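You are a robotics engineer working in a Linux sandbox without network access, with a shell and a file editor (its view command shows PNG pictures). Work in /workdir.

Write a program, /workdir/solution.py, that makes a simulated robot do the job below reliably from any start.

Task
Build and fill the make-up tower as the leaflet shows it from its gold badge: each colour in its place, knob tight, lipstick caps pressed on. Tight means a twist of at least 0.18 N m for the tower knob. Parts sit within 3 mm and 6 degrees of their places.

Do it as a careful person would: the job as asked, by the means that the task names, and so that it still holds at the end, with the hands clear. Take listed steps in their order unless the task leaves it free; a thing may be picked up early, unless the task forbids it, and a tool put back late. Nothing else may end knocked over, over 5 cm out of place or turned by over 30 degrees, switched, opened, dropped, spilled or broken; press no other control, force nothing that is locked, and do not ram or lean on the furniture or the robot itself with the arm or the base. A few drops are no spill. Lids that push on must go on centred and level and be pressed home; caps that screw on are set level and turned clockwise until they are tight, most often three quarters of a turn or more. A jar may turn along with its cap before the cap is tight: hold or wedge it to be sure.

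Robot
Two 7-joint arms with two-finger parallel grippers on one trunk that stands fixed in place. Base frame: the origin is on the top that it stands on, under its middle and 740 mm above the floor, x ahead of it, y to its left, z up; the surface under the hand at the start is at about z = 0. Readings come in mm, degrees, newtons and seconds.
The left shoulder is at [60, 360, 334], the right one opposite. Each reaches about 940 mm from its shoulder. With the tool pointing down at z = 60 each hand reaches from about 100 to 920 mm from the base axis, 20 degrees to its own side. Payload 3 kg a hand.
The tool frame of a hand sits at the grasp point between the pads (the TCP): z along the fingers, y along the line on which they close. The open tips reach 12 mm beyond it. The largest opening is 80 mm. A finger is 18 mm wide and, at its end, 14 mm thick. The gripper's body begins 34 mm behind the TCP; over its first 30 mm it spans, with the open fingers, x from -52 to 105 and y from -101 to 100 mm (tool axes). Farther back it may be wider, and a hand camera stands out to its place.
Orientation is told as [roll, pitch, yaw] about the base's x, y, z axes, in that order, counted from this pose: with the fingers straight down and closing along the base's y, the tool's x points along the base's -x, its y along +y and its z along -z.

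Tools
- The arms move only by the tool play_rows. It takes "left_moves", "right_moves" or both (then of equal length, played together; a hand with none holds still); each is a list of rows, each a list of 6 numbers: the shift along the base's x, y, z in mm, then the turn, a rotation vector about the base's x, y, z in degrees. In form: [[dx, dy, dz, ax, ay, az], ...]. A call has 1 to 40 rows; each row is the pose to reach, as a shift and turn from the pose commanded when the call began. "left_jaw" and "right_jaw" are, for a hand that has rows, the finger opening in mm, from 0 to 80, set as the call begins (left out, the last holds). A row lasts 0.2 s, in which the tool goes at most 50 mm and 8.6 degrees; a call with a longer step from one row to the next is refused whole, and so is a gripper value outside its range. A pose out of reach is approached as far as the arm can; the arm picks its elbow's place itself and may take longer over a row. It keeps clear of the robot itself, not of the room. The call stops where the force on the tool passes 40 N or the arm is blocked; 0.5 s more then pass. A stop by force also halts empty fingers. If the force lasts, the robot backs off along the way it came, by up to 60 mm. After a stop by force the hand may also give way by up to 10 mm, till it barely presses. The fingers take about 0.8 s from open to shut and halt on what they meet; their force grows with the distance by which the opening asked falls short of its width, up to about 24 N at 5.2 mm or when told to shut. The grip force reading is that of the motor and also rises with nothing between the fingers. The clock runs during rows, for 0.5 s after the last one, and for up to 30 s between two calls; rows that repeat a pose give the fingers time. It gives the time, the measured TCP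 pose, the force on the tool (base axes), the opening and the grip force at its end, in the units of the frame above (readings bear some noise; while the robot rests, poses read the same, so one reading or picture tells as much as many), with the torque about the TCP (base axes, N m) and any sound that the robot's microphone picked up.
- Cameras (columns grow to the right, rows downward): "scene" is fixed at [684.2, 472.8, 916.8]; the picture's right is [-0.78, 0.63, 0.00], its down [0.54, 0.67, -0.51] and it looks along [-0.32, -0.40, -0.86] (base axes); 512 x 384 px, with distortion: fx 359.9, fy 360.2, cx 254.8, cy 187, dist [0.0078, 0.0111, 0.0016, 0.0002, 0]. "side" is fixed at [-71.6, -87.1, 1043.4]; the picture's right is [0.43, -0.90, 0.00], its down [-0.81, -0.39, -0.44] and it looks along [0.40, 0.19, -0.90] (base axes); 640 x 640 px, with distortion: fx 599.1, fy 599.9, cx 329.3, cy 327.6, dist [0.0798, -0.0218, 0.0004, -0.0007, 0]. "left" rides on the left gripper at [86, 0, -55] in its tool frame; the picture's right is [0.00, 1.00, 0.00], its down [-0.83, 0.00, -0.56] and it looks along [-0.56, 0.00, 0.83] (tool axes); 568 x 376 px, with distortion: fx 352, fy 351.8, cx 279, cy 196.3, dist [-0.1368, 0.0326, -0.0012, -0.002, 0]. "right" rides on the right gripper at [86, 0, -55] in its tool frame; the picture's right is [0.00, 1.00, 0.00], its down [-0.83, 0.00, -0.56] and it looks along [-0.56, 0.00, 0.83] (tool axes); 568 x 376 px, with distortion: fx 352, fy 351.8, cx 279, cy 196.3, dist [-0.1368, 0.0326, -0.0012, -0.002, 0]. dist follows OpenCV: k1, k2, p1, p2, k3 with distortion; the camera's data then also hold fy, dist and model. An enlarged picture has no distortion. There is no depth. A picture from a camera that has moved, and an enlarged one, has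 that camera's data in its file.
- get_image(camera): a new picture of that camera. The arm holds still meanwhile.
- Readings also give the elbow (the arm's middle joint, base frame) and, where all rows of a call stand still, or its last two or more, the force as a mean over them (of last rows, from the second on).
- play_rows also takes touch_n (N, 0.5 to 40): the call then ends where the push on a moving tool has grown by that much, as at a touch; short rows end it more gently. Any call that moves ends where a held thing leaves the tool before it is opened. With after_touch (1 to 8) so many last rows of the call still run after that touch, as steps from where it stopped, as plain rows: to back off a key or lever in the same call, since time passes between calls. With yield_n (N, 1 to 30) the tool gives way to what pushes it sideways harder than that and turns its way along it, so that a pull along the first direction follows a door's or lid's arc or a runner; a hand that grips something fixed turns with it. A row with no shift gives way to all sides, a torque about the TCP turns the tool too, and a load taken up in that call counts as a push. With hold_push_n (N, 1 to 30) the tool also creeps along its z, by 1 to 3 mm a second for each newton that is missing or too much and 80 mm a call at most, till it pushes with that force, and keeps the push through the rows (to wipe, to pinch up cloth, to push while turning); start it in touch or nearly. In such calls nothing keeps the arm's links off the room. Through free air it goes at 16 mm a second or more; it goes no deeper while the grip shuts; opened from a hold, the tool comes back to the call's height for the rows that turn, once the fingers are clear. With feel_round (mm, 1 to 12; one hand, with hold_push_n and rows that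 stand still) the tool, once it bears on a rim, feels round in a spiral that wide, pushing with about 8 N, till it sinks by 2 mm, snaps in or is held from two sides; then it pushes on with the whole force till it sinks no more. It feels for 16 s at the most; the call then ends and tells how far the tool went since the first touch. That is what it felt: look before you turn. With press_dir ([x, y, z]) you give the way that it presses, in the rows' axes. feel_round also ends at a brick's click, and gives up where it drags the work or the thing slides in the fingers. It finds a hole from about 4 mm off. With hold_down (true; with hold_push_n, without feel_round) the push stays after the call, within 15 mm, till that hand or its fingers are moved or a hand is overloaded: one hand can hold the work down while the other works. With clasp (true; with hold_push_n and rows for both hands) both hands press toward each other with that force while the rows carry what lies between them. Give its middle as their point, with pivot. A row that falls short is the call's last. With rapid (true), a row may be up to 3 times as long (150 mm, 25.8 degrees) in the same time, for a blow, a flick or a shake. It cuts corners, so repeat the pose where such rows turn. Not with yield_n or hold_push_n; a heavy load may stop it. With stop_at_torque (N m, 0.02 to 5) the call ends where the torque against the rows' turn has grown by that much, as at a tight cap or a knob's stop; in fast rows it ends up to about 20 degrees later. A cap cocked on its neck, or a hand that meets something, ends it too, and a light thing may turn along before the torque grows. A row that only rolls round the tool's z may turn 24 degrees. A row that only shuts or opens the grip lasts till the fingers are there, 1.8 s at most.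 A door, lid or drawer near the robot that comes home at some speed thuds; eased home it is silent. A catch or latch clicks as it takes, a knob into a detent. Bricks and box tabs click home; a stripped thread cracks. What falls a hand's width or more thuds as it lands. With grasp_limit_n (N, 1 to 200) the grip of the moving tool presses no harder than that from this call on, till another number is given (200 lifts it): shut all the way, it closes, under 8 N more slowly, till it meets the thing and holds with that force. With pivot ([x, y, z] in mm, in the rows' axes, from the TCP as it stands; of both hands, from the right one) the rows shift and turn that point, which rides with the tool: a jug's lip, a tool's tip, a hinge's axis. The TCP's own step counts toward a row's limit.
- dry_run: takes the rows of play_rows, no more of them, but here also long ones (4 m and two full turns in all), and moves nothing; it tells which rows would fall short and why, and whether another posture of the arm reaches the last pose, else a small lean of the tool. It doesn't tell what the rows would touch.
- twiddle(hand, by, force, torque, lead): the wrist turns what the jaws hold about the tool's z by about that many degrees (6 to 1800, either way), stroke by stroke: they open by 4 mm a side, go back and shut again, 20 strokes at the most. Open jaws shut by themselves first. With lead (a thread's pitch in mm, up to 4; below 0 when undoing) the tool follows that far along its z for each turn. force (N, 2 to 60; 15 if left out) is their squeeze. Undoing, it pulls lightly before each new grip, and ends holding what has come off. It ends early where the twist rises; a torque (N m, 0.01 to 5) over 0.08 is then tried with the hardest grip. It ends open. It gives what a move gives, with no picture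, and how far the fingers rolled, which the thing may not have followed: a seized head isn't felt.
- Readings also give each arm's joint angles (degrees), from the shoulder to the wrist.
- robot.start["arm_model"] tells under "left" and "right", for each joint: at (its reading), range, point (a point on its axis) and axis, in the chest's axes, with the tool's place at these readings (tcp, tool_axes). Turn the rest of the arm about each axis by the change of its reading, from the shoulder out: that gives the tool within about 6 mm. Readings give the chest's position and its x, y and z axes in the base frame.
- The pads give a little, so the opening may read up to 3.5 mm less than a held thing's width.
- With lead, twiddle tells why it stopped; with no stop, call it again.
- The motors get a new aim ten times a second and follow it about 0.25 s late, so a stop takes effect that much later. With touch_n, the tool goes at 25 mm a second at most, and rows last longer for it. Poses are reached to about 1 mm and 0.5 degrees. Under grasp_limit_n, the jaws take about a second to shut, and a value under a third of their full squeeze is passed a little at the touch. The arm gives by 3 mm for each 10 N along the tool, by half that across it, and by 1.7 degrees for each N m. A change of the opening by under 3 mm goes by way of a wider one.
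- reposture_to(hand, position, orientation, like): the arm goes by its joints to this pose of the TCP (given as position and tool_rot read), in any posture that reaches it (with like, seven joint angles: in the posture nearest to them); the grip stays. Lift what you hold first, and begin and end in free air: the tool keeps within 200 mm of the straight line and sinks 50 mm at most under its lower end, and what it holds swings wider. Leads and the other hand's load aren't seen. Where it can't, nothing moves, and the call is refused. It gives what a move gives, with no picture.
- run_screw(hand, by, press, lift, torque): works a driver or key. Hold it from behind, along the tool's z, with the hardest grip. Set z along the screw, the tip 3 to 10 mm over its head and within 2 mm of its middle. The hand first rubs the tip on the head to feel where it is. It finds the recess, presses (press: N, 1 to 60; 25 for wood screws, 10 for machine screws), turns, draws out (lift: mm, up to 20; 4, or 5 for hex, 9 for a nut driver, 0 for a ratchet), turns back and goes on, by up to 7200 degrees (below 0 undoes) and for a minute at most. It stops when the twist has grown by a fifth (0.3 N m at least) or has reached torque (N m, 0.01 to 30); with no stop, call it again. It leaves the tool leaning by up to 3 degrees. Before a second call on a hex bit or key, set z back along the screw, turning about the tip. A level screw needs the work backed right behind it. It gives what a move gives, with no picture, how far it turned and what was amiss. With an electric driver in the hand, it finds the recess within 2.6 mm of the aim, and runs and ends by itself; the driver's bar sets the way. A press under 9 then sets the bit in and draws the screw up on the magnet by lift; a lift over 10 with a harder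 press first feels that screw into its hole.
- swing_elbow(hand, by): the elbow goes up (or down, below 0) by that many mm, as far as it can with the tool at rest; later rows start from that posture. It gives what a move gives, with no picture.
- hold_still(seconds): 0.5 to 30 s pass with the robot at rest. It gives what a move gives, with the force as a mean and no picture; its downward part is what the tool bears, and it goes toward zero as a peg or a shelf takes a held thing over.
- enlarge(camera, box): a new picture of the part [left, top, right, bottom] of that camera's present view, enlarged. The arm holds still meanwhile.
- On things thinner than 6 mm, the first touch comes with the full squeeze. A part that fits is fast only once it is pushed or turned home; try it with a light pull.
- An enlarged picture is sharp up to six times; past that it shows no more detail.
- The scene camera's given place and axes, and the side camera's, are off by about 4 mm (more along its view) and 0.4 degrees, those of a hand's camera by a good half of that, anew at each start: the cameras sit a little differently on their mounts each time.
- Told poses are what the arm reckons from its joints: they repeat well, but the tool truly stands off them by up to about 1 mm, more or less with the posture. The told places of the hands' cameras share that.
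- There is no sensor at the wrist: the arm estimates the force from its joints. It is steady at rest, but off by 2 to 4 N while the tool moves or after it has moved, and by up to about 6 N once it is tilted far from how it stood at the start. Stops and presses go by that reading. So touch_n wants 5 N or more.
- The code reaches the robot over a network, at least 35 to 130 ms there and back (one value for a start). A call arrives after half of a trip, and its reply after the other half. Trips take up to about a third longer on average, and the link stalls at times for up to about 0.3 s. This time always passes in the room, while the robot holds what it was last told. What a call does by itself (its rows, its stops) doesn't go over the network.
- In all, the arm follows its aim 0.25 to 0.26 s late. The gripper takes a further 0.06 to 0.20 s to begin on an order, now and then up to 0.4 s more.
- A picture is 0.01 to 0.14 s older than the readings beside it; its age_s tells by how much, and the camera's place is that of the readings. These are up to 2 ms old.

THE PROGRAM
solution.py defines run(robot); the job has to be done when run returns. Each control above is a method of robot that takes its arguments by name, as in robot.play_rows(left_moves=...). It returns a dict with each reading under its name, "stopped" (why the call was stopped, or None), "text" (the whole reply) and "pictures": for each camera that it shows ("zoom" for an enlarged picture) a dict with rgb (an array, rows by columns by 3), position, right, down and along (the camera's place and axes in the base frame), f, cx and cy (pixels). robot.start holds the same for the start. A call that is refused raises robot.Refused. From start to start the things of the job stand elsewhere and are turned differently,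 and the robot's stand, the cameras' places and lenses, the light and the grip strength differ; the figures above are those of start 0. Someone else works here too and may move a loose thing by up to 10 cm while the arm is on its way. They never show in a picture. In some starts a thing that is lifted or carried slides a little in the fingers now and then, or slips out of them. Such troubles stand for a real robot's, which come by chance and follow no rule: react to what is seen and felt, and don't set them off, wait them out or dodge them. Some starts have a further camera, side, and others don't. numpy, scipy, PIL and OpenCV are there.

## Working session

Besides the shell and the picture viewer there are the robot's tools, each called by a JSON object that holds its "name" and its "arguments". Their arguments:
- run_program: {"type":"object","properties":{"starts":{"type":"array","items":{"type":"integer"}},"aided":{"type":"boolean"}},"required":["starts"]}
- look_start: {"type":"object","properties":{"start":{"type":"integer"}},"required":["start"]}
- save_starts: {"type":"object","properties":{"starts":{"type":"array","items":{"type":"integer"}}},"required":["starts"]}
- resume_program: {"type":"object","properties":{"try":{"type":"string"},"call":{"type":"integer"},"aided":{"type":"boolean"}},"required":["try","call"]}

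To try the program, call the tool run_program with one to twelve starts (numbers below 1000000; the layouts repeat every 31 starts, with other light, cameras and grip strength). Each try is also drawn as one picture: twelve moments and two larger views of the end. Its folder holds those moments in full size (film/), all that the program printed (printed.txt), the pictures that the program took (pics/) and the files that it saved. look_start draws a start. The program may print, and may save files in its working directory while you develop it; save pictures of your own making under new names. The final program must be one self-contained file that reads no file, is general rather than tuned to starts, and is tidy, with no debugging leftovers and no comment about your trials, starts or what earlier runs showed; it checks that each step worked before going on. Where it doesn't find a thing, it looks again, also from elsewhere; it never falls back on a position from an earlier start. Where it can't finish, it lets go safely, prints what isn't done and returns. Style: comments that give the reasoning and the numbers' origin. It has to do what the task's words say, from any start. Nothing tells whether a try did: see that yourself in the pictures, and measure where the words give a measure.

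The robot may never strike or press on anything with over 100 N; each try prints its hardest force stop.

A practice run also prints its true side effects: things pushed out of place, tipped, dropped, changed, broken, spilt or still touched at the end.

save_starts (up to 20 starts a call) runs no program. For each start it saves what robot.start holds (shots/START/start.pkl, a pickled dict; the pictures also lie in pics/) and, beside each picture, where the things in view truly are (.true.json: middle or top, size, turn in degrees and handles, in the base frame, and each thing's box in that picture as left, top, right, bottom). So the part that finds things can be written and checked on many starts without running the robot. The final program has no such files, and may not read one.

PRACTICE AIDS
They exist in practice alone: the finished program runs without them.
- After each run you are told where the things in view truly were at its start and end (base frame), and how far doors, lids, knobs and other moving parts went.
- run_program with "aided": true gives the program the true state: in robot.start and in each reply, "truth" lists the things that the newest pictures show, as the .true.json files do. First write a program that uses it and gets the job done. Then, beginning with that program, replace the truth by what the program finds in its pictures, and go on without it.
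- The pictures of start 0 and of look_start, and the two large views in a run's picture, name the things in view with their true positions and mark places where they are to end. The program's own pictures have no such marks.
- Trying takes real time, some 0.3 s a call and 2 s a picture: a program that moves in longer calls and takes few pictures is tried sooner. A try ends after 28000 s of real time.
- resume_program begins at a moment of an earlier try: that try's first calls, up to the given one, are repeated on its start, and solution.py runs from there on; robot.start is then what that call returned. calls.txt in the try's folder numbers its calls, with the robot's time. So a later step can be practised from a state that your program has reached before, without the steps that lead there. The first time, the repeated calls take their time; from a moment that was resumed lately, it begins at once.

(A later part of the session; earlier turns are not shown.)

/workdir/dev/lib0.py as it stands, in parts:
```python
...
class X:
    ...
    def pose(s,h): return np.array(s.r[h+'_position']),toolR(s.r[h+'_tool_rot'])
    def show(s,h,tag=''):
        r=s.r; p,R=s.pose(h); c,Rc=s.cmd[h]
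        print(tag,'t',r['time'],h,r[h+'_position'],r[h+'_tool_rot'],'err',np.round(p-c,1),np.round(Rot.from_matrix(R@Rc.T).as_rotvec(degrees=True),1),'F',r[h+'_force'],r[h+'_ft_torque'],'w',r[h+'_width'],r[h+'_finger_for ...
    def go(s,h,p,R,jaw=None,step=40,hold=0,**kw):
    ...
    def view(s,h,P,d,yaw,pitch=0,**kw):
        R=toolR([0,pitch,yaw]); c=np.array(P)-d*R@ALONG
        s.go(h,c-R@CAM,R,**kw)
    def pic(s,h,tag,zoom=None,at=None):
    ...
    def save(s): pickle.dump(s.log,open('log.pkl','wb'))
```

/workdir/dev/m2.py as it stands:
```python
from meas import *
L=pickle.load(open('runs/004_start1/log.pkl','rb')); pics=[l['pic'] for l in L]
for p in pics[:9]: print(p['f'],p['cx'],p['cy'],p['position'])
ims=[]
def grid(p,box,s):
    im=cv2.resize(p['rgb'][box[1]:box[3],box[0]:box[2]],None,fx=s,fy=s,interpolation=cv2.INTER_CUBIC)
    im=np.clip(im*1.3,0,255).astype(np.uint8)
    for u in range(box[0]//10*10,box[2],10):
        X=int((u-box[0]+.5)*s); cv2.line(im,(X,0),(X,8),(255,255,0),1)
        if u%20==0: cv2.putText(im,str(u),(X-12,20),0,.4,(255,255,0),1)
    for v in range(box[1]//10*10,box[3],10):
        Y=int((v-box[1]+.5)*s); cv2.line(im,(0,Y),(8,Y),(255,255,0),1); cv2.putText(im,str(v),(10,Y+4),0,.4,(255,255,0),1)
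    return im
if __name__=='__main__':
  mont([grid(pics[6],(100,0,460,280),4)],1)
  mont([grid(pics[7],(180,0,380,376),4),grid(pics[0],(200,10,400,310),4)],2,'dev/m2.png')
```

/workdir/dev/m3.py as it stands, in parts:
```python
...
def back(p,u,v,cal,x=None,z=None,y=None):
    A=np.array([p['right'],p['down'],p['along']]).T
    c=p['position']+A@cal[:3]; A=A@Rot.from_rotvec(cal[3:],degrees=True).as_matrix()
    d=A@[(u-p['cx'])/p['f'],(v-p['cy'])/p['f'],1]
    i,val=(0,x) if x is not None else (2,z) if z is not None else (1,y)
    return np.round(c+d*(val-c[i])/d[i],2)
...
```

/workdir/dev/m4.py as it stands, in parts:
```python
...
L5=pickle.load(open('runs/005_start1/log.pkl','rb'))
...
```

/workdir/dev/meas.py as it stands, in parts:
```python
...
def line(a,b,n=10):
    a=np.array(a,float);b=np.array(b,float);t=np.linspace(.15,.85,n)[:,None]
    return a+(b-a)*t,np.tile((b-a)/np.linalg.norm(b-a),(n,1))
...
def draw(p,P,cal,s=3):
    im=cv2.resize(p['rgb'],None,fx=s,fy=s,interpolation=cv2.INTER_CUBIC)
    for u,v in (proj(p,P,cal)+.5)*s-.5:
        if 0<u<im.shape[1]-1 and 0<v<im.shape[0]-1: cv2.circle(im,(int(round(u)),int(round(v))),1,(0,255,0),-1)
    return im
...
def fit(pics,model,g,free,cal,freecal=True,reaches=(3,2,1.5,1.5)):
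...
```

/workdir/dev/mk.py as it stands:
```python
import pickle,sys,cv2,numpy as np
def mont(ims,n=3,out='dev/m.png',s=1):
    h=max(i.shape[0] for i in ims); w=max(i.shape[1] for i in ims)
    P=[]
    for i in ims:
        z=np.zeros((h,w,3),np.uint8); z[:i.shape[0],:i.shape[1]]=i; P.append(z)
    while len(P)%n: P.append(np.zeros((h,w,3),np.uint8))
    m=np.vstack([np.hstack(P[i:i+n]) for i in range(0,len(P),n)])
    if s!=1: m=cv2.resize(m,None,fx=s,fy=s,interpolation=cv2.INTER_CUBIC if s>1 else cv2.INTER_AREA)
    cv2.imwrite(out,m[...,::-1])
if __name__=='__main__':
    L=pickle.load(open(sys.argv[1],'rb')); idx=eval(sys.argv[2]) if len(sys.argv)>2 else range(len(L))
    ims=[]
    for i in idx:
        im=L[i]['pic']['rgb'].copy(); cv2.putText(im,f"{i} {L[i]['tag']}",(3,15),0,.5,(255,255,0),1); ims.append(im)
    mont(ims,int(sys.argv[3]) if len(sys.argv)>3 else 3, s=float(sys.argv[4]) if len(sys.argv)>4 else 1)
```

View /workdir/dev/m.png

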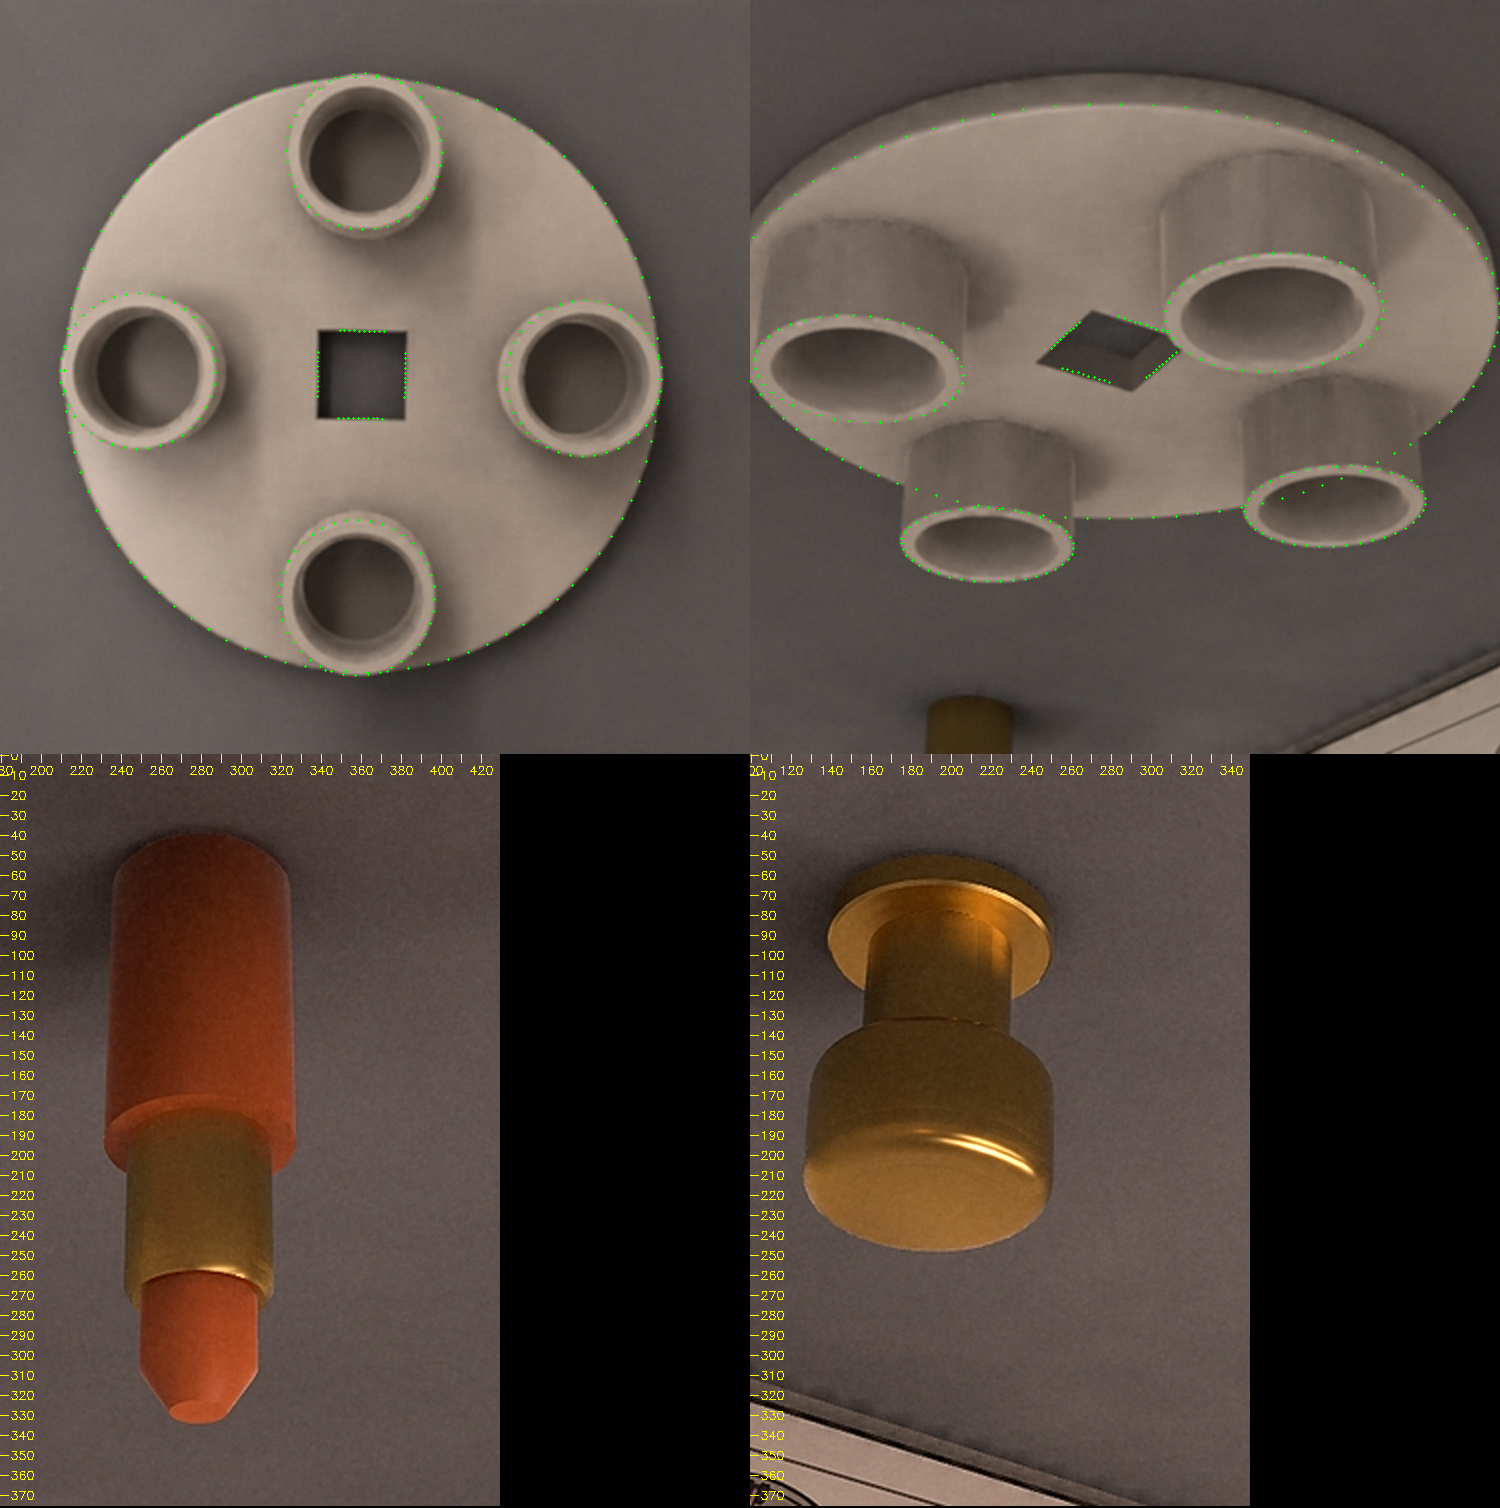

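```bash
cd /workdir/dev; python3 m4.py | head -9 | cut -c1-250; cat > m5.py <<'E'
from meas import *
import meas
L=pickle.load(open('runs/004_start1/log.pkl','rb')); L5=pickle.load(open('runs/005_start1/log.pkl','rb'))
_,cal=pickle.load(open('dev/g2.pkl','rb'))
def sor(spec):
    def m(g,p):
        c=p['position']; d=np.array([g['x']-c[0],g['y']-c[1]]); D=np.linalg.norm(d); a0=np.arctan2(d[1],d[0]); E=[]
        V=lambda k: g[k] if isinstance(k,str) else k
        for s in spec:
            if s[0] in 'nf':
                r,z=V(s[1]),V(s[2]); a=a0+(np.pi if s[0]=='n' else 0)+np.linspace(-1.2,1.2,20)
                E.append((np.c_[g['x']+r*np.cos(a),g['y']+r*np.sin(a),0*a+z],np.c_[-np.sin(a),np.cos(a),0*a]))
            else:
                r=V(s[1])
                for sg in (1,-1):
                    a=a0+np.pi+sg*np.arccos(r/D); q=[g['x']+r*np.cos(a),g['y']+r*np.sin(a)]
                    E.append(line(q+[V(s[2])],q+[V(s[3])],12))
        return np.vstack([e[0] for e in E]),np.vstack([e[1] for e in E])
    return m
ims=[]
def do(pics,spec,g,fixed=()):
    m=sor(spec)
    g,_=fit(pics,m,g,['x','y'],cal,False,reaches=(14,10))
    g,_=fit(pics,m,g,[k for k in g if k not in fixed],cal,False,reaches=(8,5,3,2))
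    ims.append(draw(pics[0],m(g,pics[0])[0],cal,2)[:,200:850])
do([L[9]['pic'],L[10]['pic']],[('s','r',0,'z1'),('n','r',0),('n','r','z1'),('s','rc',40,'z2'),('n','rc','z1'),('n','rb','z2'),('s','rb',54,58),('f','rt','z3')],dict(x=475,y=-279,r=10,z1=33,rc=7.6,z2=50,rb=6,rt=3.5,z3=64))
do([L5[10]['pic']],[('s','r',0,34),('n','r',0),('f','r','z1')],dict(x=534,y=40,r=10.3,z1=37))
do([L5[9]['pic']],[('s','r',0,20),('n','r',0),('n','R','z1'),('s','R','z1',32),('f','R','z2')],dict(x=224,y=-56,r=19,R=19.5,z1=21,z2=32.5))
from m3 import back
print(back(L5[11]['pic'],195,50,cal,z=0))
b=back(L5[11]['pic'],195,50,cal,z=0); c=L5[11]['pic']['position']; d=(b-c)[:2]; d/=np.linalg.norm(d); q=b[:2]+12*d
meas.offs=offs
do([L5[11]['pic']],[('n','rf',0),('s','rn',8,17),('s','R',23,32),('f','R','z2'),('n','rf','zf'),('n','rn','zn')],dict(x=q[0],y=q[1],rf=12,rn=7.5,R=12.5,z2=33,zf=3,zn=17.5))
mont(ims,2)
E
python3 m5.py
```

```text
{'x': 350.41, 'y': -0.35, 'a': -0.17, 'Ro': 87.0, 'Ri': 83.01, 'zr': 24.57, 'rr': 53.18, 'ro': 23.03, 'zg': 19.41, 'p': 13.0, 'zp': 70.69, 'k': 8.02, 'zk': 74.49} [ 0.19  0.01  0.37 -0.17  0.05 -0.09] med 0.252049181682347
rimtop [263.41  -0.52  23.99]
bottom [263.41  -0.57   2.51]
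badge lo [263.41  -0.56   3.87]
badge hi [263.41  -0.52  22.06]
rib foot [331.41  -0.67  14.33]
post foot [337.41  -0.68  14.83]
post top [337.41  -0.55  69.96]
peg foot [342.41  -0.56  70.58]
{'x': 476.18, 'y': -279.61, 'r': 10.0, 'z1': 33.0, 'rc': 7.6, 'z2': 50.0, 'rb': 6.0, 'rt': 3.5, 'z3': 64.0} [ 0.19  0.01  0.37 -0.17  0.05 -0.09] med 0.7339747350455965
{'x': 476.1, 'y': -279.58, 'r': 10.11, 'z1': 33.21, 'rc': 7.57, 'z2': 50.14, 'rb': 5.87, 'rt': 1.87, 'z3': 65.08} [ 0.19  0.01  0.37 -0.17  0.05 -0.09] med 0.22106107469799757
{'x': 535.67, 'y': 40.02, 'r': 10.3, 'z1': 37.0} [ 0.19  0.01  0.37 -0.17  0.05 -0.09] med 0.3196157278490603
{'x': 535.55, 'y': 39.93, 'r': 10.34, 'z1': 37.08} [ 0.19  0.01  0.37 -0.17  0.05 -0.09] med 0.23172519659607688
{'x': 223.11, 'y': -55.1, 'r': 19.0, 'R': 19.5, 'z1': 21.0, 'z2': 32.5} [ 0.19  0.01  0.37 -0.17  0.05 -0.09] med 0.8306366434487384
{'x': 223.16, 'y': -54.97, 'r': 18.82, 'R': 19.64, 'z1': 21.05, 'z2': 32.19} [ 0.19  0.01  0.37 -0.17  0.05 -0.09] med 0.27606378347917276
[ 480.91 -121.6     0.  ]
{'x': 491.39, 'y': -114.6, 'rf': 12.0, 'rn': 7.5, 'R': 12.5, 'z2': 33.0, 'zf': 3.0, 'zn': 17.5} [ 0.19  0.01  0.37 -0.17  0.05 -0.09] med 3.742091549190233
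{'x': 490.66, 'y': -114.43, 'rf': 12.54, 'rn': 8.02, 'R': 13.05, 'z2': 35.07, 'zf': 3.63, 'zn': 18.17} [ 0.19  0.01  0.37 -0.17  0.05 -0.09] med 0.22858120733188222
```

View /workdir/dev/m.png

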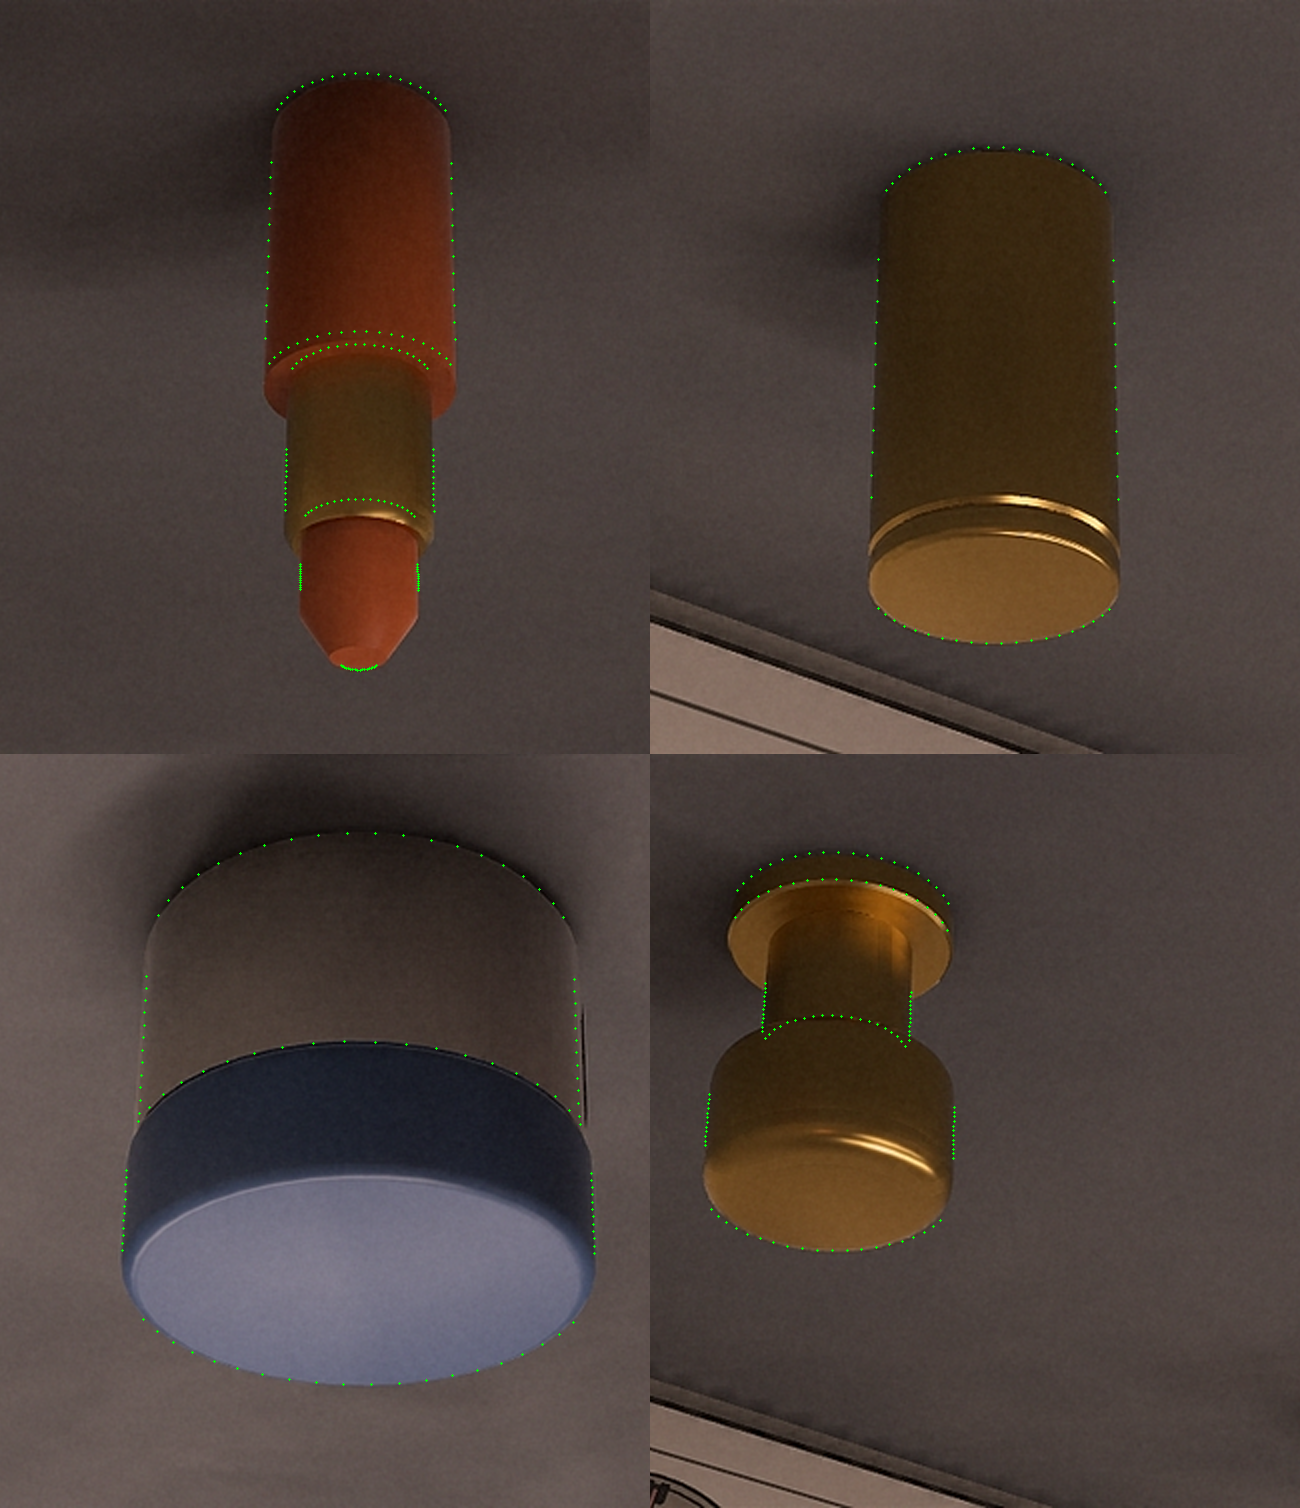

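```bash
cd /workdir; cat > solution.py <<'E'
import sys; sys.path.insert(0,'/workdir/dev')
from lib0 import *
def run(robot):
    x=X(robot)
    x.go('left',[420,300,300],[0,0,0])
    x.go('right',[420,-250,250],[0,0,0])
    x.go('left',[420,150,230],[0,0,90],jaw=40)
    x.view('right',[420,150,245],300,90,-55.8); x.pic('right','front',3); x.pic('right','front',1.3)
    x.go('left',[420,150,230],[0,0,0]); x.pic('right','side',3); x.pic('right','side',1.3)
    x.go('left',[420,150,230],[0,0,40],jaw=80); x.pic('right','pad',6,(240,175));x.pic('right','pad',6,(318,175))
    x.pic('left','own',4,(130,330))
    x.go('left',[420,150,230],[0,0,40],jaw=20,hold=5); x.pic('left','own',3,(279,330))
    x.go('left',[420,150,230],[0,0,40],jaw=0,hold=5); x.pic('left','own',3,(279,330))
    x.save()
E
```

```text
(no output)
```

{"name": "run_program", "arguments": {"starts": [32]}}

```text
start 32: the program ran to its end; ended at 19 s after 17 calls; force stops 0; side effects: none; picture: runs/006_start32/film.png
truly, at the start (base frame, mm): make-up tower base middle [350.0, 0.0, 45.0], turned -90.0 degrees; divider fin middle [158.0, 170.0, 32.0], turned -100.0 degrees; blue night cream pot middle [224.0, -56.0, 17.0], turned -101.0 degrees; red lipstick middle [453.0, -189.0, 32.0], turned -50.0 degrees; divider fin middle [191.0, 164.0, 32.0], turned -100.0 degrees; green clay mask pot middle [374.0, 445.0, 17.0], turned 105.0 degrees; pink lipstick middle [404.0, -330.0, 32.0], turned -176.0 degrees; divider fin middle [225.0, 158.0, 32.0], turned -100.0 degrees; yellow lip butter pot middle [308.0, 312.0, 17.0], turned -83.0 degrees; purple lipstick middle [215.0, -130.0, 32.0], turned 76.0 degrees; divider fin middle [258.0, 152.0, 32.0], turned -100.0 degrees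; black eye gel pot middle [477.0, 349.0, 17.0], turned -138.0 degrees; orange lipstick middle [474.0, -280.0, 32.0], turned -17.0 degrees; lipstick tray middle [478.0, 206.0, 11.0], turned -91.0 degrees; gold lipstick cap middle [534.0, 40.0, 19.0], turned -117.0 degrees; gold lipstick cap middle [198.0, -360.0, 19.0], turned 40.0 degrees
truly, at the end (base frame, mm): make-up tower base middle [350.0, 0.0, 45.0], turned -90.0 degrees; divider fin middle [158.0, 170.0, 32.0], turned -100.0 degrees; blue night cream pot middle [224.0, -56.0, 17.0], turned -101.0 degrees; red lipstick middle [453.0, -189.0, 32.0], turned -50.0 degrees; divider fin middle [191.0, 164.0, 32.0], turned -100.0 degrees; green clay mask pot middle [374.0, 445.0, 17.0], turned 105.0 degrees; pink lipstick middle [404.0, -330.0, 32.0], turned -176.0 degrees; divider fin middle [225.0, 158.0, 32.0], turned -100.0 degrees; yellow lip butter pot middle [308.0, 312.0, 17.0], turned -83.0 degrees; purple lipstick middle [215.0, -130.0, 32.0], turned 76.0 degrees; divider fin middle [258.0, 152.0, 32.0], turned -100.0 degrees; black eye gel pot middle [477.0, 349.0, 17.0], turned -138.0 degrees; orange lipstick middle [474.0, -280.0, 32.0], turned -17.0 degrees; lipstick tray middle [478.0, 206.0, 11.0], turned -91.0 degrees; gold lipstick cap middle [534.0, 40.0, 19.0], turned -117.0 degrees; gold lipstick cap middle [198.0, -360.0, 19.0], turned 40.0 degrees
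go t 1.4 left [419.9, 300.5, 299.6] [0.0, -0.2, 0.0] err [-0.1  0.5 -0.4] [ 0.  -0.2  0. ] F [0.4, -0.4, -1.2] [0.14, 0.05, 0.24] w 80.0 0.2 None
go t 3.0 right [419.6, -250.0, 249.5] [0.1, -0.2, -0.1] err [-0.4  0.  -0.5] [ 0.1 -0.2 -0.1] F [-1.0, -0.2, -0.7] [-0.01, -0.04, -0.04] w 80.0 0.0 None
go t 5.9 left [420.2, 150.5, 230.1] [0.0, -0.1, 90.0] err [0.2 0.5 0.1] [ 0.1 -0.   0. ] F [0.5, -0.1, 0.5] [0.01, 0.05, 0.22] w 40.0 0.1 None
go t 9.2 right [420.4, -55.8, 285.3] [0.0, -55.9, 90.2] err [ 0.4  0.4 -0. ] [0.1 0.  0.2] F [0.5, -3.2, -1.7] [0.34, -0.1, -0.18] w 80.0 0.1 None
go t 12.2 left [420.1, 150.3, 230.0] [-0.2, 0.0, -0.4] err [0.1 0.3 0. ] [-0.2  0.  -0.4] F [0.7, -0.7, -0.5] [-0.05, -0.07, 0.22] w 40.0 0.0 None
go t 14.1 left [420.2, 150.4, 229.7] [-0.2, 0.0, 40.3] err [ 0.2  0.4 -0.3] [-0.2 -0.1  0.3] F [0.0, 0.5, -0.2] [-0.13, -0.1, 0.04] w 80.0 0.0 None
go t 16.8 left [420.1, 150.3, 229.6] [-0.2, 0.0, 40.1] err [ 0.1  0.3 -0.4] [-0.2 -0.1  0.1] F [-0.2, 0.8, -0.3] [-0.18, -0.08, 0.07] w 20.0 0.1 None
go t 18.8 left [420.1, 150.3, 229.7] [-0.2, -0.1, 40.1] err [ 0.1  0.3 -0.3] [-0.1 -0.2  0.1] F [-0.2, 0.9, -0.2] [-0.2, -0.1, 0.07] w 0.0 18.6 None
```

```bash
cd /workdir; python3 dev/mk.py runs/006_start32/log.pkl; python3 -c "
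import pickle
for l in pickle.load(open('runs/006_start32/log.pkl','rb'))[:4]: p=l['pic']; print(p['f'],p['cx'],p['cy'],p['position'],p['along'],l['read']['left_position'],l['read']['left_width'])"
```

```text
1040.0 283.3 188.9 [ 420.7 -148.8  245. ] [-0.004  1.     0.002] [420.2, 150.5, 230.2] 40.0
422.2 282.2 187.9 [ 420.6 -148.7  245. ] [-0.0043  1.      0.002 ] [420.2, 150.5, 230.2] 40.0
1040.0 283.3 188.9 [ 420.3 -148.9  245.1] [-0.0024  1.      0.0016] [420.1, 150.3, 230.0] 40.0
422.2 282.2 187.9 [ 420.3 -148.9  245.1] [-0.0024  1.      0.0017] [420.1, 150.3, 230.0] 40.0
```

View /workdir/dev/m.png

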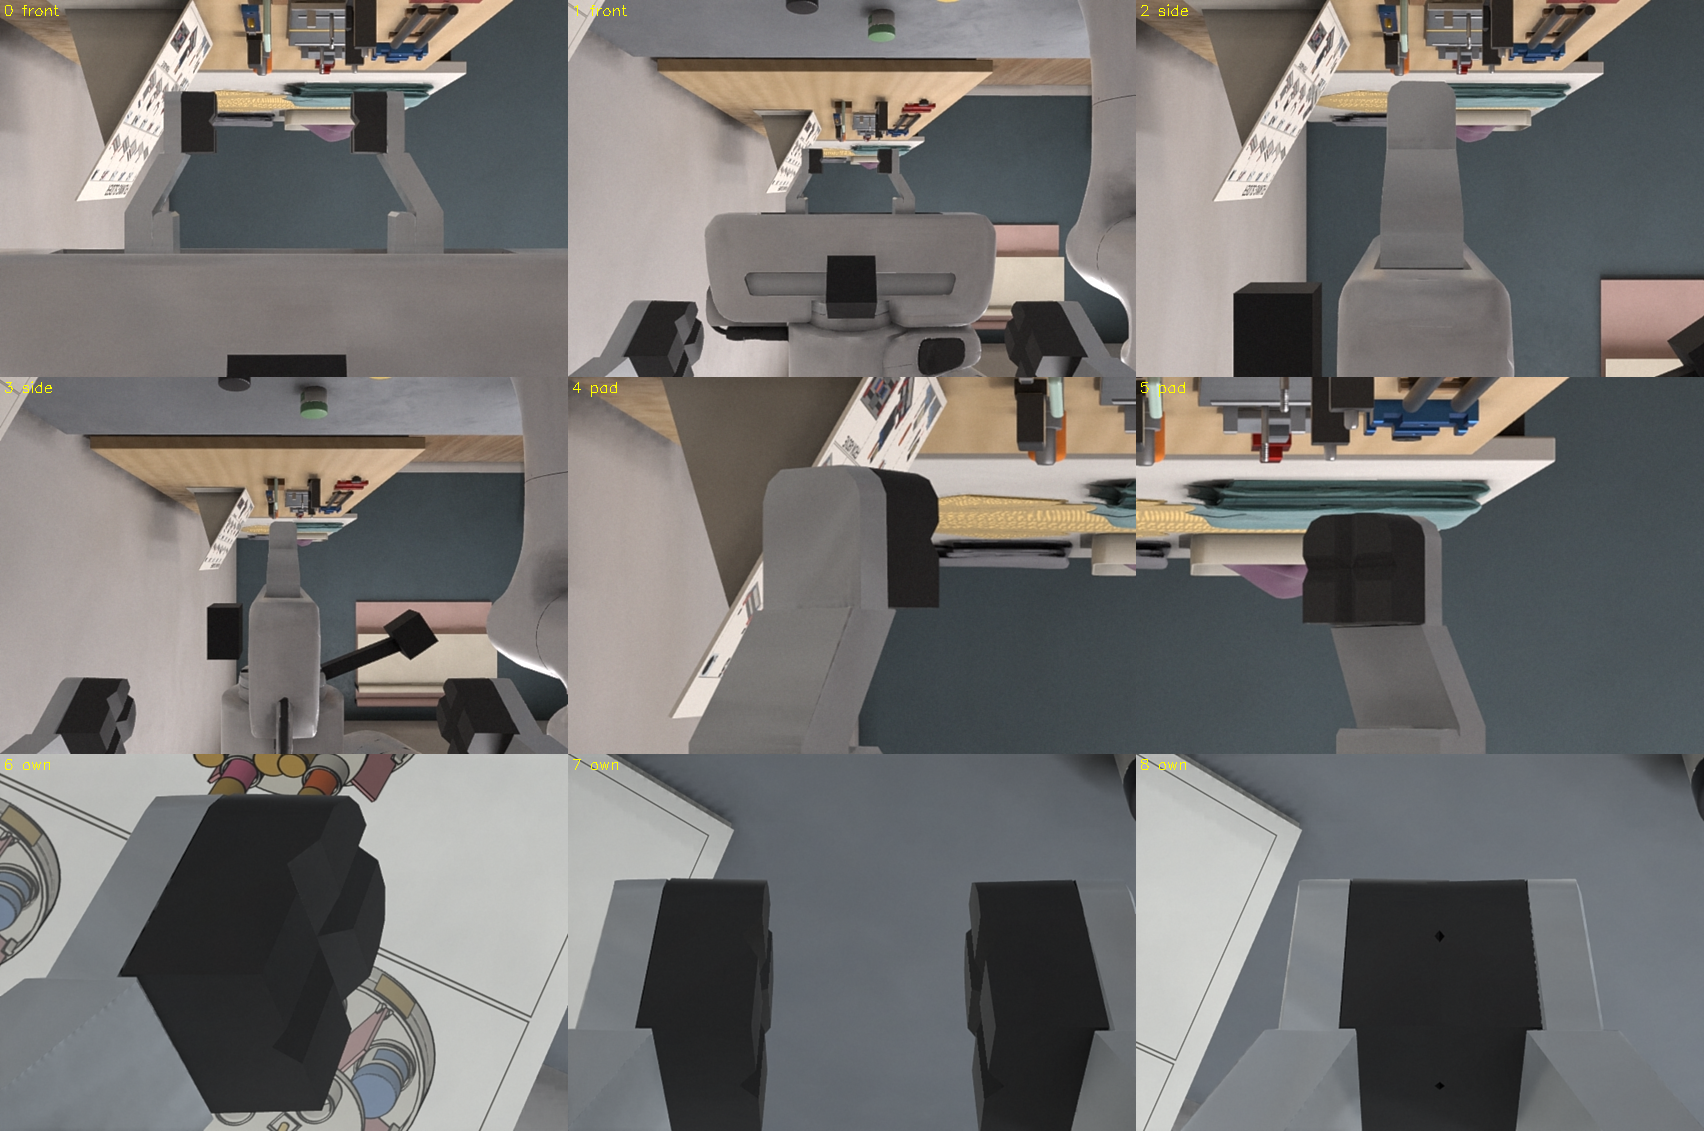

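```bash
cd /workdir/dev; cat > room.py <<'E'
import pickle,numpy as np,cv2
from mk import mont
def pr(p,P):
    A=np.array([p['right'],p['down'],p['along']]).T; q=(P-p['position'])@A
    x,y=q[...,0]/q[...,2],q[...,1]/q[...,2]; r=x*x+y*y; k=p['dist']; s=1+k[0]*r+k[1]*r*r
    u,v=x*s*p['f']+p['cx'],y*s*p['fy']+p['cy']; bad=(q[...,2]<0)|(r>1.5); u[bad]=-9; return u,v
ims=[]
for s,c in [(0,'scene'),(0,'side'),(1,'scene'),(1,'side'),(3,'scene'),(7,'scene'),(23,'scene'),(26,'scene')]:
    p=pickle.load(open(f'../shots/{s}/start.pkl','rb'))['pictures'][c]
    Y,X=np.meshgrid(np.arange(1000,-1000,-4.),np.arange(1100,-400,-4.))
    u,v=pr(p,np.stack([X,Y,0*X],-1)); im=cv2.remap(p['rgb'],u.astype('f4'),v.astype('f4'),1)
    for y in range(-800,1000,200): cv2.line(im,((1000-y)//4,0),((1000-y)//4,400),(90,160,90),1); cv2.putText(im,str(y),((1000-y)//4,372),0,.35,(255,255,0))
    for x in range(-200,1100,200): cv2.line(im,(0,(1100-x)//4),(500,(1100-x)//4),(90,160,90),1); cv2.putText(im,str(x),(0,(1100-x)//4),0,.35,(255,255,0))
    cv2.putText(im,f'{s}{c}',(200,15),0,.5,(255,255,0)); ims.append(im)
mont(ims,3,s=1.1)
E
python3 room.py
```

```text
(no output)
```

View /workdir/dev/m.png

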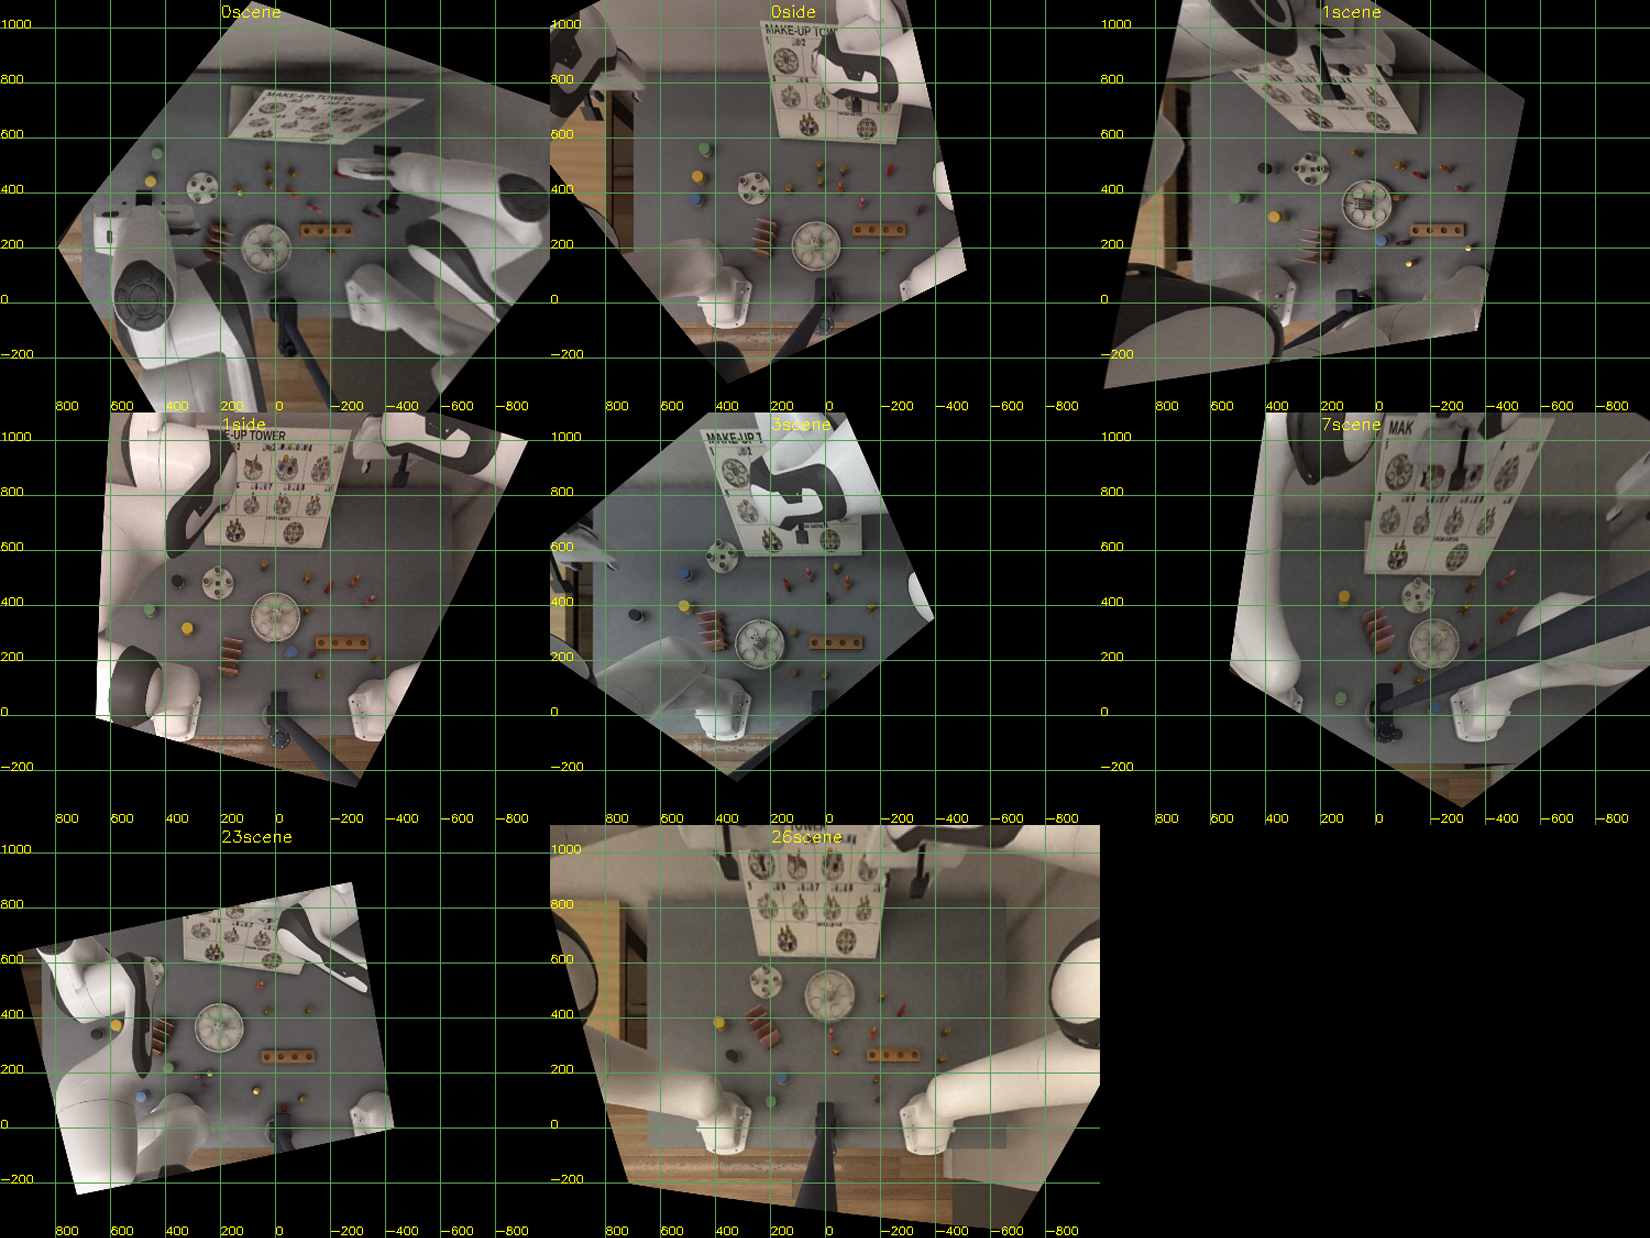

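```bash
cd /workdir; cat > solution.py <<'E'
import sys; sys.path.insert(0,'/workdir/dev')
from lib0 import *
def run(robot):
    x=X(robot); h='right'
    x.go('left',[420,350,300],[0,0,0])
    x.go(h,[400,-250,200],[0,0,0])
    for k in range(3): x.r=robot.hold_still(seconds=.5); x.show(h,'still')
    for k in range(1,5): x.go(h,[400+.3*k,-250,200],[0,0,0])
    for k in range(1,5): x.go(h,[401.2,-250+.3*k,200],[0,0,0])
    for k in range(1,5): x.go(h,[401.2,-248.8,200-10*k],[0,0,0],step=4)
    for k in range(1,4): x.go(h,[401.2,-248.8,160-2*k],[0,0,0],step=.5)
    x.go(h,[401.2,-248.8,200],[0,0,0],hold=4)
    x.go(h,[300,-150,250],[0,0,40],hold=4)
    for like in ([0,-10,0,170,100,0,0],[20,-10,40,170,-100,0,0]):
      try:
        t=time.time(); r=robot.reposture_to(hand=h,position=[230,-400,200],orientation=[0,0,0],like=like); print(time.time()-t,r['text']); x.r=r; x.cmd[h]=x.pose(h)
        print(robot.dry_run(right_moves=[[0,0,-100,0,0,0],[0,0,-170,0,0,0]])['text'])
        print(robot.dry_run(right_moves=[[-40,0,-100,0,0,0],[-40,0,-170,0,0,0]])['text'])
        x.go(h,[230,-400,120],[0,0,0]); print(x.r['right_joint angles'])
        x.go(h,[230,-400,220],[0,0,0]); print(x.r['right_joint angles'])
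        x.go(h,[400,-300,250],[0,0,0]); print(x.r['right_joint angles'])
        x.go(h,[400,-100,250],[0,0,0]); print(x.r['right_joint angles'])
      except robot.Refused as e: print('refused',e)
    x.view(h,[600,-800,100],600,-50,-20); x.pic(h,'wall')
    x.go(h,x.cmd[h][0]+[100,0,100],x.cmd[h][1]); x.pic(h,'wall')
    x.save()
E
```

```text
(no output)
```

{"name": "run_program", "arguments": {"starts": [1]}}

```text
start 1: the program ran to its end; ended at 31 s after 28 calls; force stops 0; side effects: none; picture: runs/007_start1/film.png
truly, at the start (base frame, mm): make-up tower base middle [350.0, 0.0, 45.0], turned -90.0 degrees; divider fin middle [158.0, 170.0, 32.0], turned -100.0 degrees; blue night cream pot middle [224.0, -56.0, 17.0], turned -101.0 degrees; red lipstick middle [453.0, -189.0, 32.0], turned -50.0 degrees; divider fin middle [191.0, 164.0, 32.0], turned -100.0 degrees; green clay mask pot middle [374.0, 445.0, 17.0], turned 105.0 degrees; pink lipstick middle [404.0, -330.0, 32.0], turned -176.0 degrees; divider fin middle [225.0, 158.0, 32.0], turned -100.0 degrees; yellow lip butter pot middle [308.0, 312.0, 17.0], turned -83.0 degrees; purple lipstick middle [215.0, -130.0, 32.0], turned 76.0 degrees; divider fin middle [258.0, 152.0, 32.0], turned -100.0 degrees; black eye gel pot middle [477.0, 349.0, 17.0], turned -138.0 degrees; orange lipstick middle [475.0, -279.0, 32.0], turned -17.0 degrees; lipstick tray middle [478.0, 206.0, 11.0], turned -91.0 degrees; gold lipstick cap middle [534.0, 40.0, 19.0], turned -117.0 degrees; gold lipstick cap middle [198.0, -360.0, 19.0], turned 40.0 degrees
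truly, at the end (base frame, mm): make-up tower base middle [350.0, 0.0, 45.0], turned -90.0 degrees; divider fin middle [158.0, 170.0, 32.0], turned -100.0 degrees; blue night cream pot middle [224.0, -56.0, 17.0], turned -101.0 degrees; red lipstick middle [453.0, -189.0, 32.0], turned -50.0 degrees; divider fin middle [191.0, 164.0, 32.0], turned -100.0 degrees; green clay mask pot middle [374.0, 445.0, 17.0], turned 105.0 degrees; pink lipstick middle [404.0, -330.0, 32.0], turned -176.0 degrees; divider fin middle [225.0, 158.0, 32.0], turned -100.0 degrees; yellow lip butter pot middle [308.0, 312.0, 17.0], turned -83.0 degrees; purple lipstick middle [215.0, -130.0, 32.0], turned 76.0 degrees; divider fin middle [258.0, 152.0, 32.0], turned -100.0 degrees; black eye gel pot middle [477.0, 349.0, 17.0], turned -138.0 degrees; orange lipstick middle [475.0, -279.0, 32.0], turned -17.0 degrees; lipstick tray middle [478.0, 206.0, 11.0], turned -91.0 degrees; gold lipstick cap middle [534.0, 40.0, 19.0], turned -117.0 degrees; gold lipstick cap middle [198.0, -360.0, 19.0], turned 40.0 degrees
09, -0.17, 0.12] w 79.9 0.3 None
go t 9.5 right [401.1, -250.6, 199.8] [0.0, 0.0, -0.1] err [-0.1 -0.6 -0.2] [ 0.   0.  -0.1] F [-0.3, 1.4, 1.7] [-0.06, -0.07, 0.11] w 79.9 0.0 None
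go t 10.2 right [401.2, -249.7, 199.5] [0.0, 0.0, -0.1] err [ 0.   0.  -0.5] [ 0.   0.  -0.1] F [-0.2, 0.8, 0.8] [0.01, -0.1, 0.04] w 79.9 0.1 None
go t 11.0 right [401.2, -249.8, 199.5] [0.0, 0.0, -0.1] err [ 0.  -0.4 -0.5] [ 0.   0.  -0.1] F [-0.5, 1.0, 0.9] [-0.01, -0.12, 0.02] w 79.9 0.0 None
go t 11.7 right [401.2, -249.8, 199.6] [0.0, 0.0, -0.1] err [ 0.  -0.7 -0.4] [ 0.   0.  -0.1] F [-0.4, 0.9, 1.1] [-0.01, -0.09, 0.02] w 79.9 0.1 None
go t 12.5 right [400.8, -249.2, 199.5] [0.1, 0.0, -0.1] err [-0.4 -0.4 -0.5] [ 0.1 -0.  -0.1] F [-1.2, 1.2, 0.6] [0.02, -0.2, 0.05] w 79.9 0.1 None
go t 13.6 right [400.7, -248.7, 190.2] [0.0, 0.0, -0.1] err [-0.5  0.1  0.2] [ 0.   0.  -0.1] F [1.3, 0.1, 1.4] [-0.19, 0.05, 0.29] w 79.9 0.1 None
go t 14.8 right [400.5, -248.6, 179.9] [0.0, 0.0, -0.1] err [-0.7  0.2 -0.1] [ 0.   0.  -0.1] F [1.3, 1.0, 1.7] [0.0, -0.05, 0.14] w 79.9 0.0 None
go t 15.9 right [401.0, -248.7, 170.6] [0.0, 0.0, -0.1] err [-0.2  0.1  0.6] [ 0.   0.  -0.1] F [0.2, 1.4, 2.0] [0.0, -0.25, 0.16] w 79.9 0.1 None
go t 17.1 right [401.0, -248.8, 160.2] [0.0, 0.0, -0.1] err [-0.2  0.   0.2] [ 0.   0.  -0.1] F [1.4, 0.3, 0.6] [0.07, -0.05, 0.06] w 79.9 0.0 None
go t 18.6 right [400.9, -248.8, 157.9] [0.0, 0.0, -0.1] err [-0.3  0.  -0.1] [ 0.   0.  -0.1] F [2.3, 1.0, 1.5] [0.04, 0.05, 0.04] w 79.9 0.1 None
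go t 20.2 right [400.8, -248.7, 156.0] [0.0, 0.0, -0.1] err [-0.4  0.1  0. ] [ 0.   0.  -0.1] F [0.3, 1.7, 3.0] [-0.08, -0.15, 0.09] w 79.9 0.1 None
go t 21.8 right [401.3, -248.5, 153.6] [0.0, 0.0, -0.1] err [ 0.1  0.3 -0.4] [ 0.   0.  -0.1] F [0.8, 2.1, 2.6] [-0.12, -0.02, -0.01] w 79.9 0.0 None
go t 23.5 right [400.5, -248.9, 200.2] [0.1, 0.0, -0.1] err [-0.7 -0.1  0.2] [ 0.1 -0.  -0.1] F [-1.5, 0.6, 2.1] [0.08, -0.25, -0.16] w 79.9 0.1 None
go t 26.1 right [299.6, -150.3, 249.9] [0.1, 0.2, 40.1] err [-0.4 -0.3 -0.1] [-0.1  0.2  0.1] F [1.4, 1.2, -0.5] [0.06, -0.09, 0.03] w 79.9 0.2 None
refused it found no way there; nothing moved
refused it found no way there; nothing moved
go t 29.1 right [350.3, -503.9, 429.3] [0.2, -19.8, -50.1] err [-1.  -0.3  0.4] [ 0.3 -0.  -0. ] F [1.7, 1.4, 1.5] [0.04, 0.24, -0.05] w 79.9 0.1 None
go t 30.5 right [451.3, -503.3, 529.1] [0.0, -19.8, -49.9] err [-0.   0.3  0.2] [0.2 0.1 0.1] F [0.4, 0.1, 1.2] [0.04, -0.1, 0.0] w 79.9 0.0 None
```

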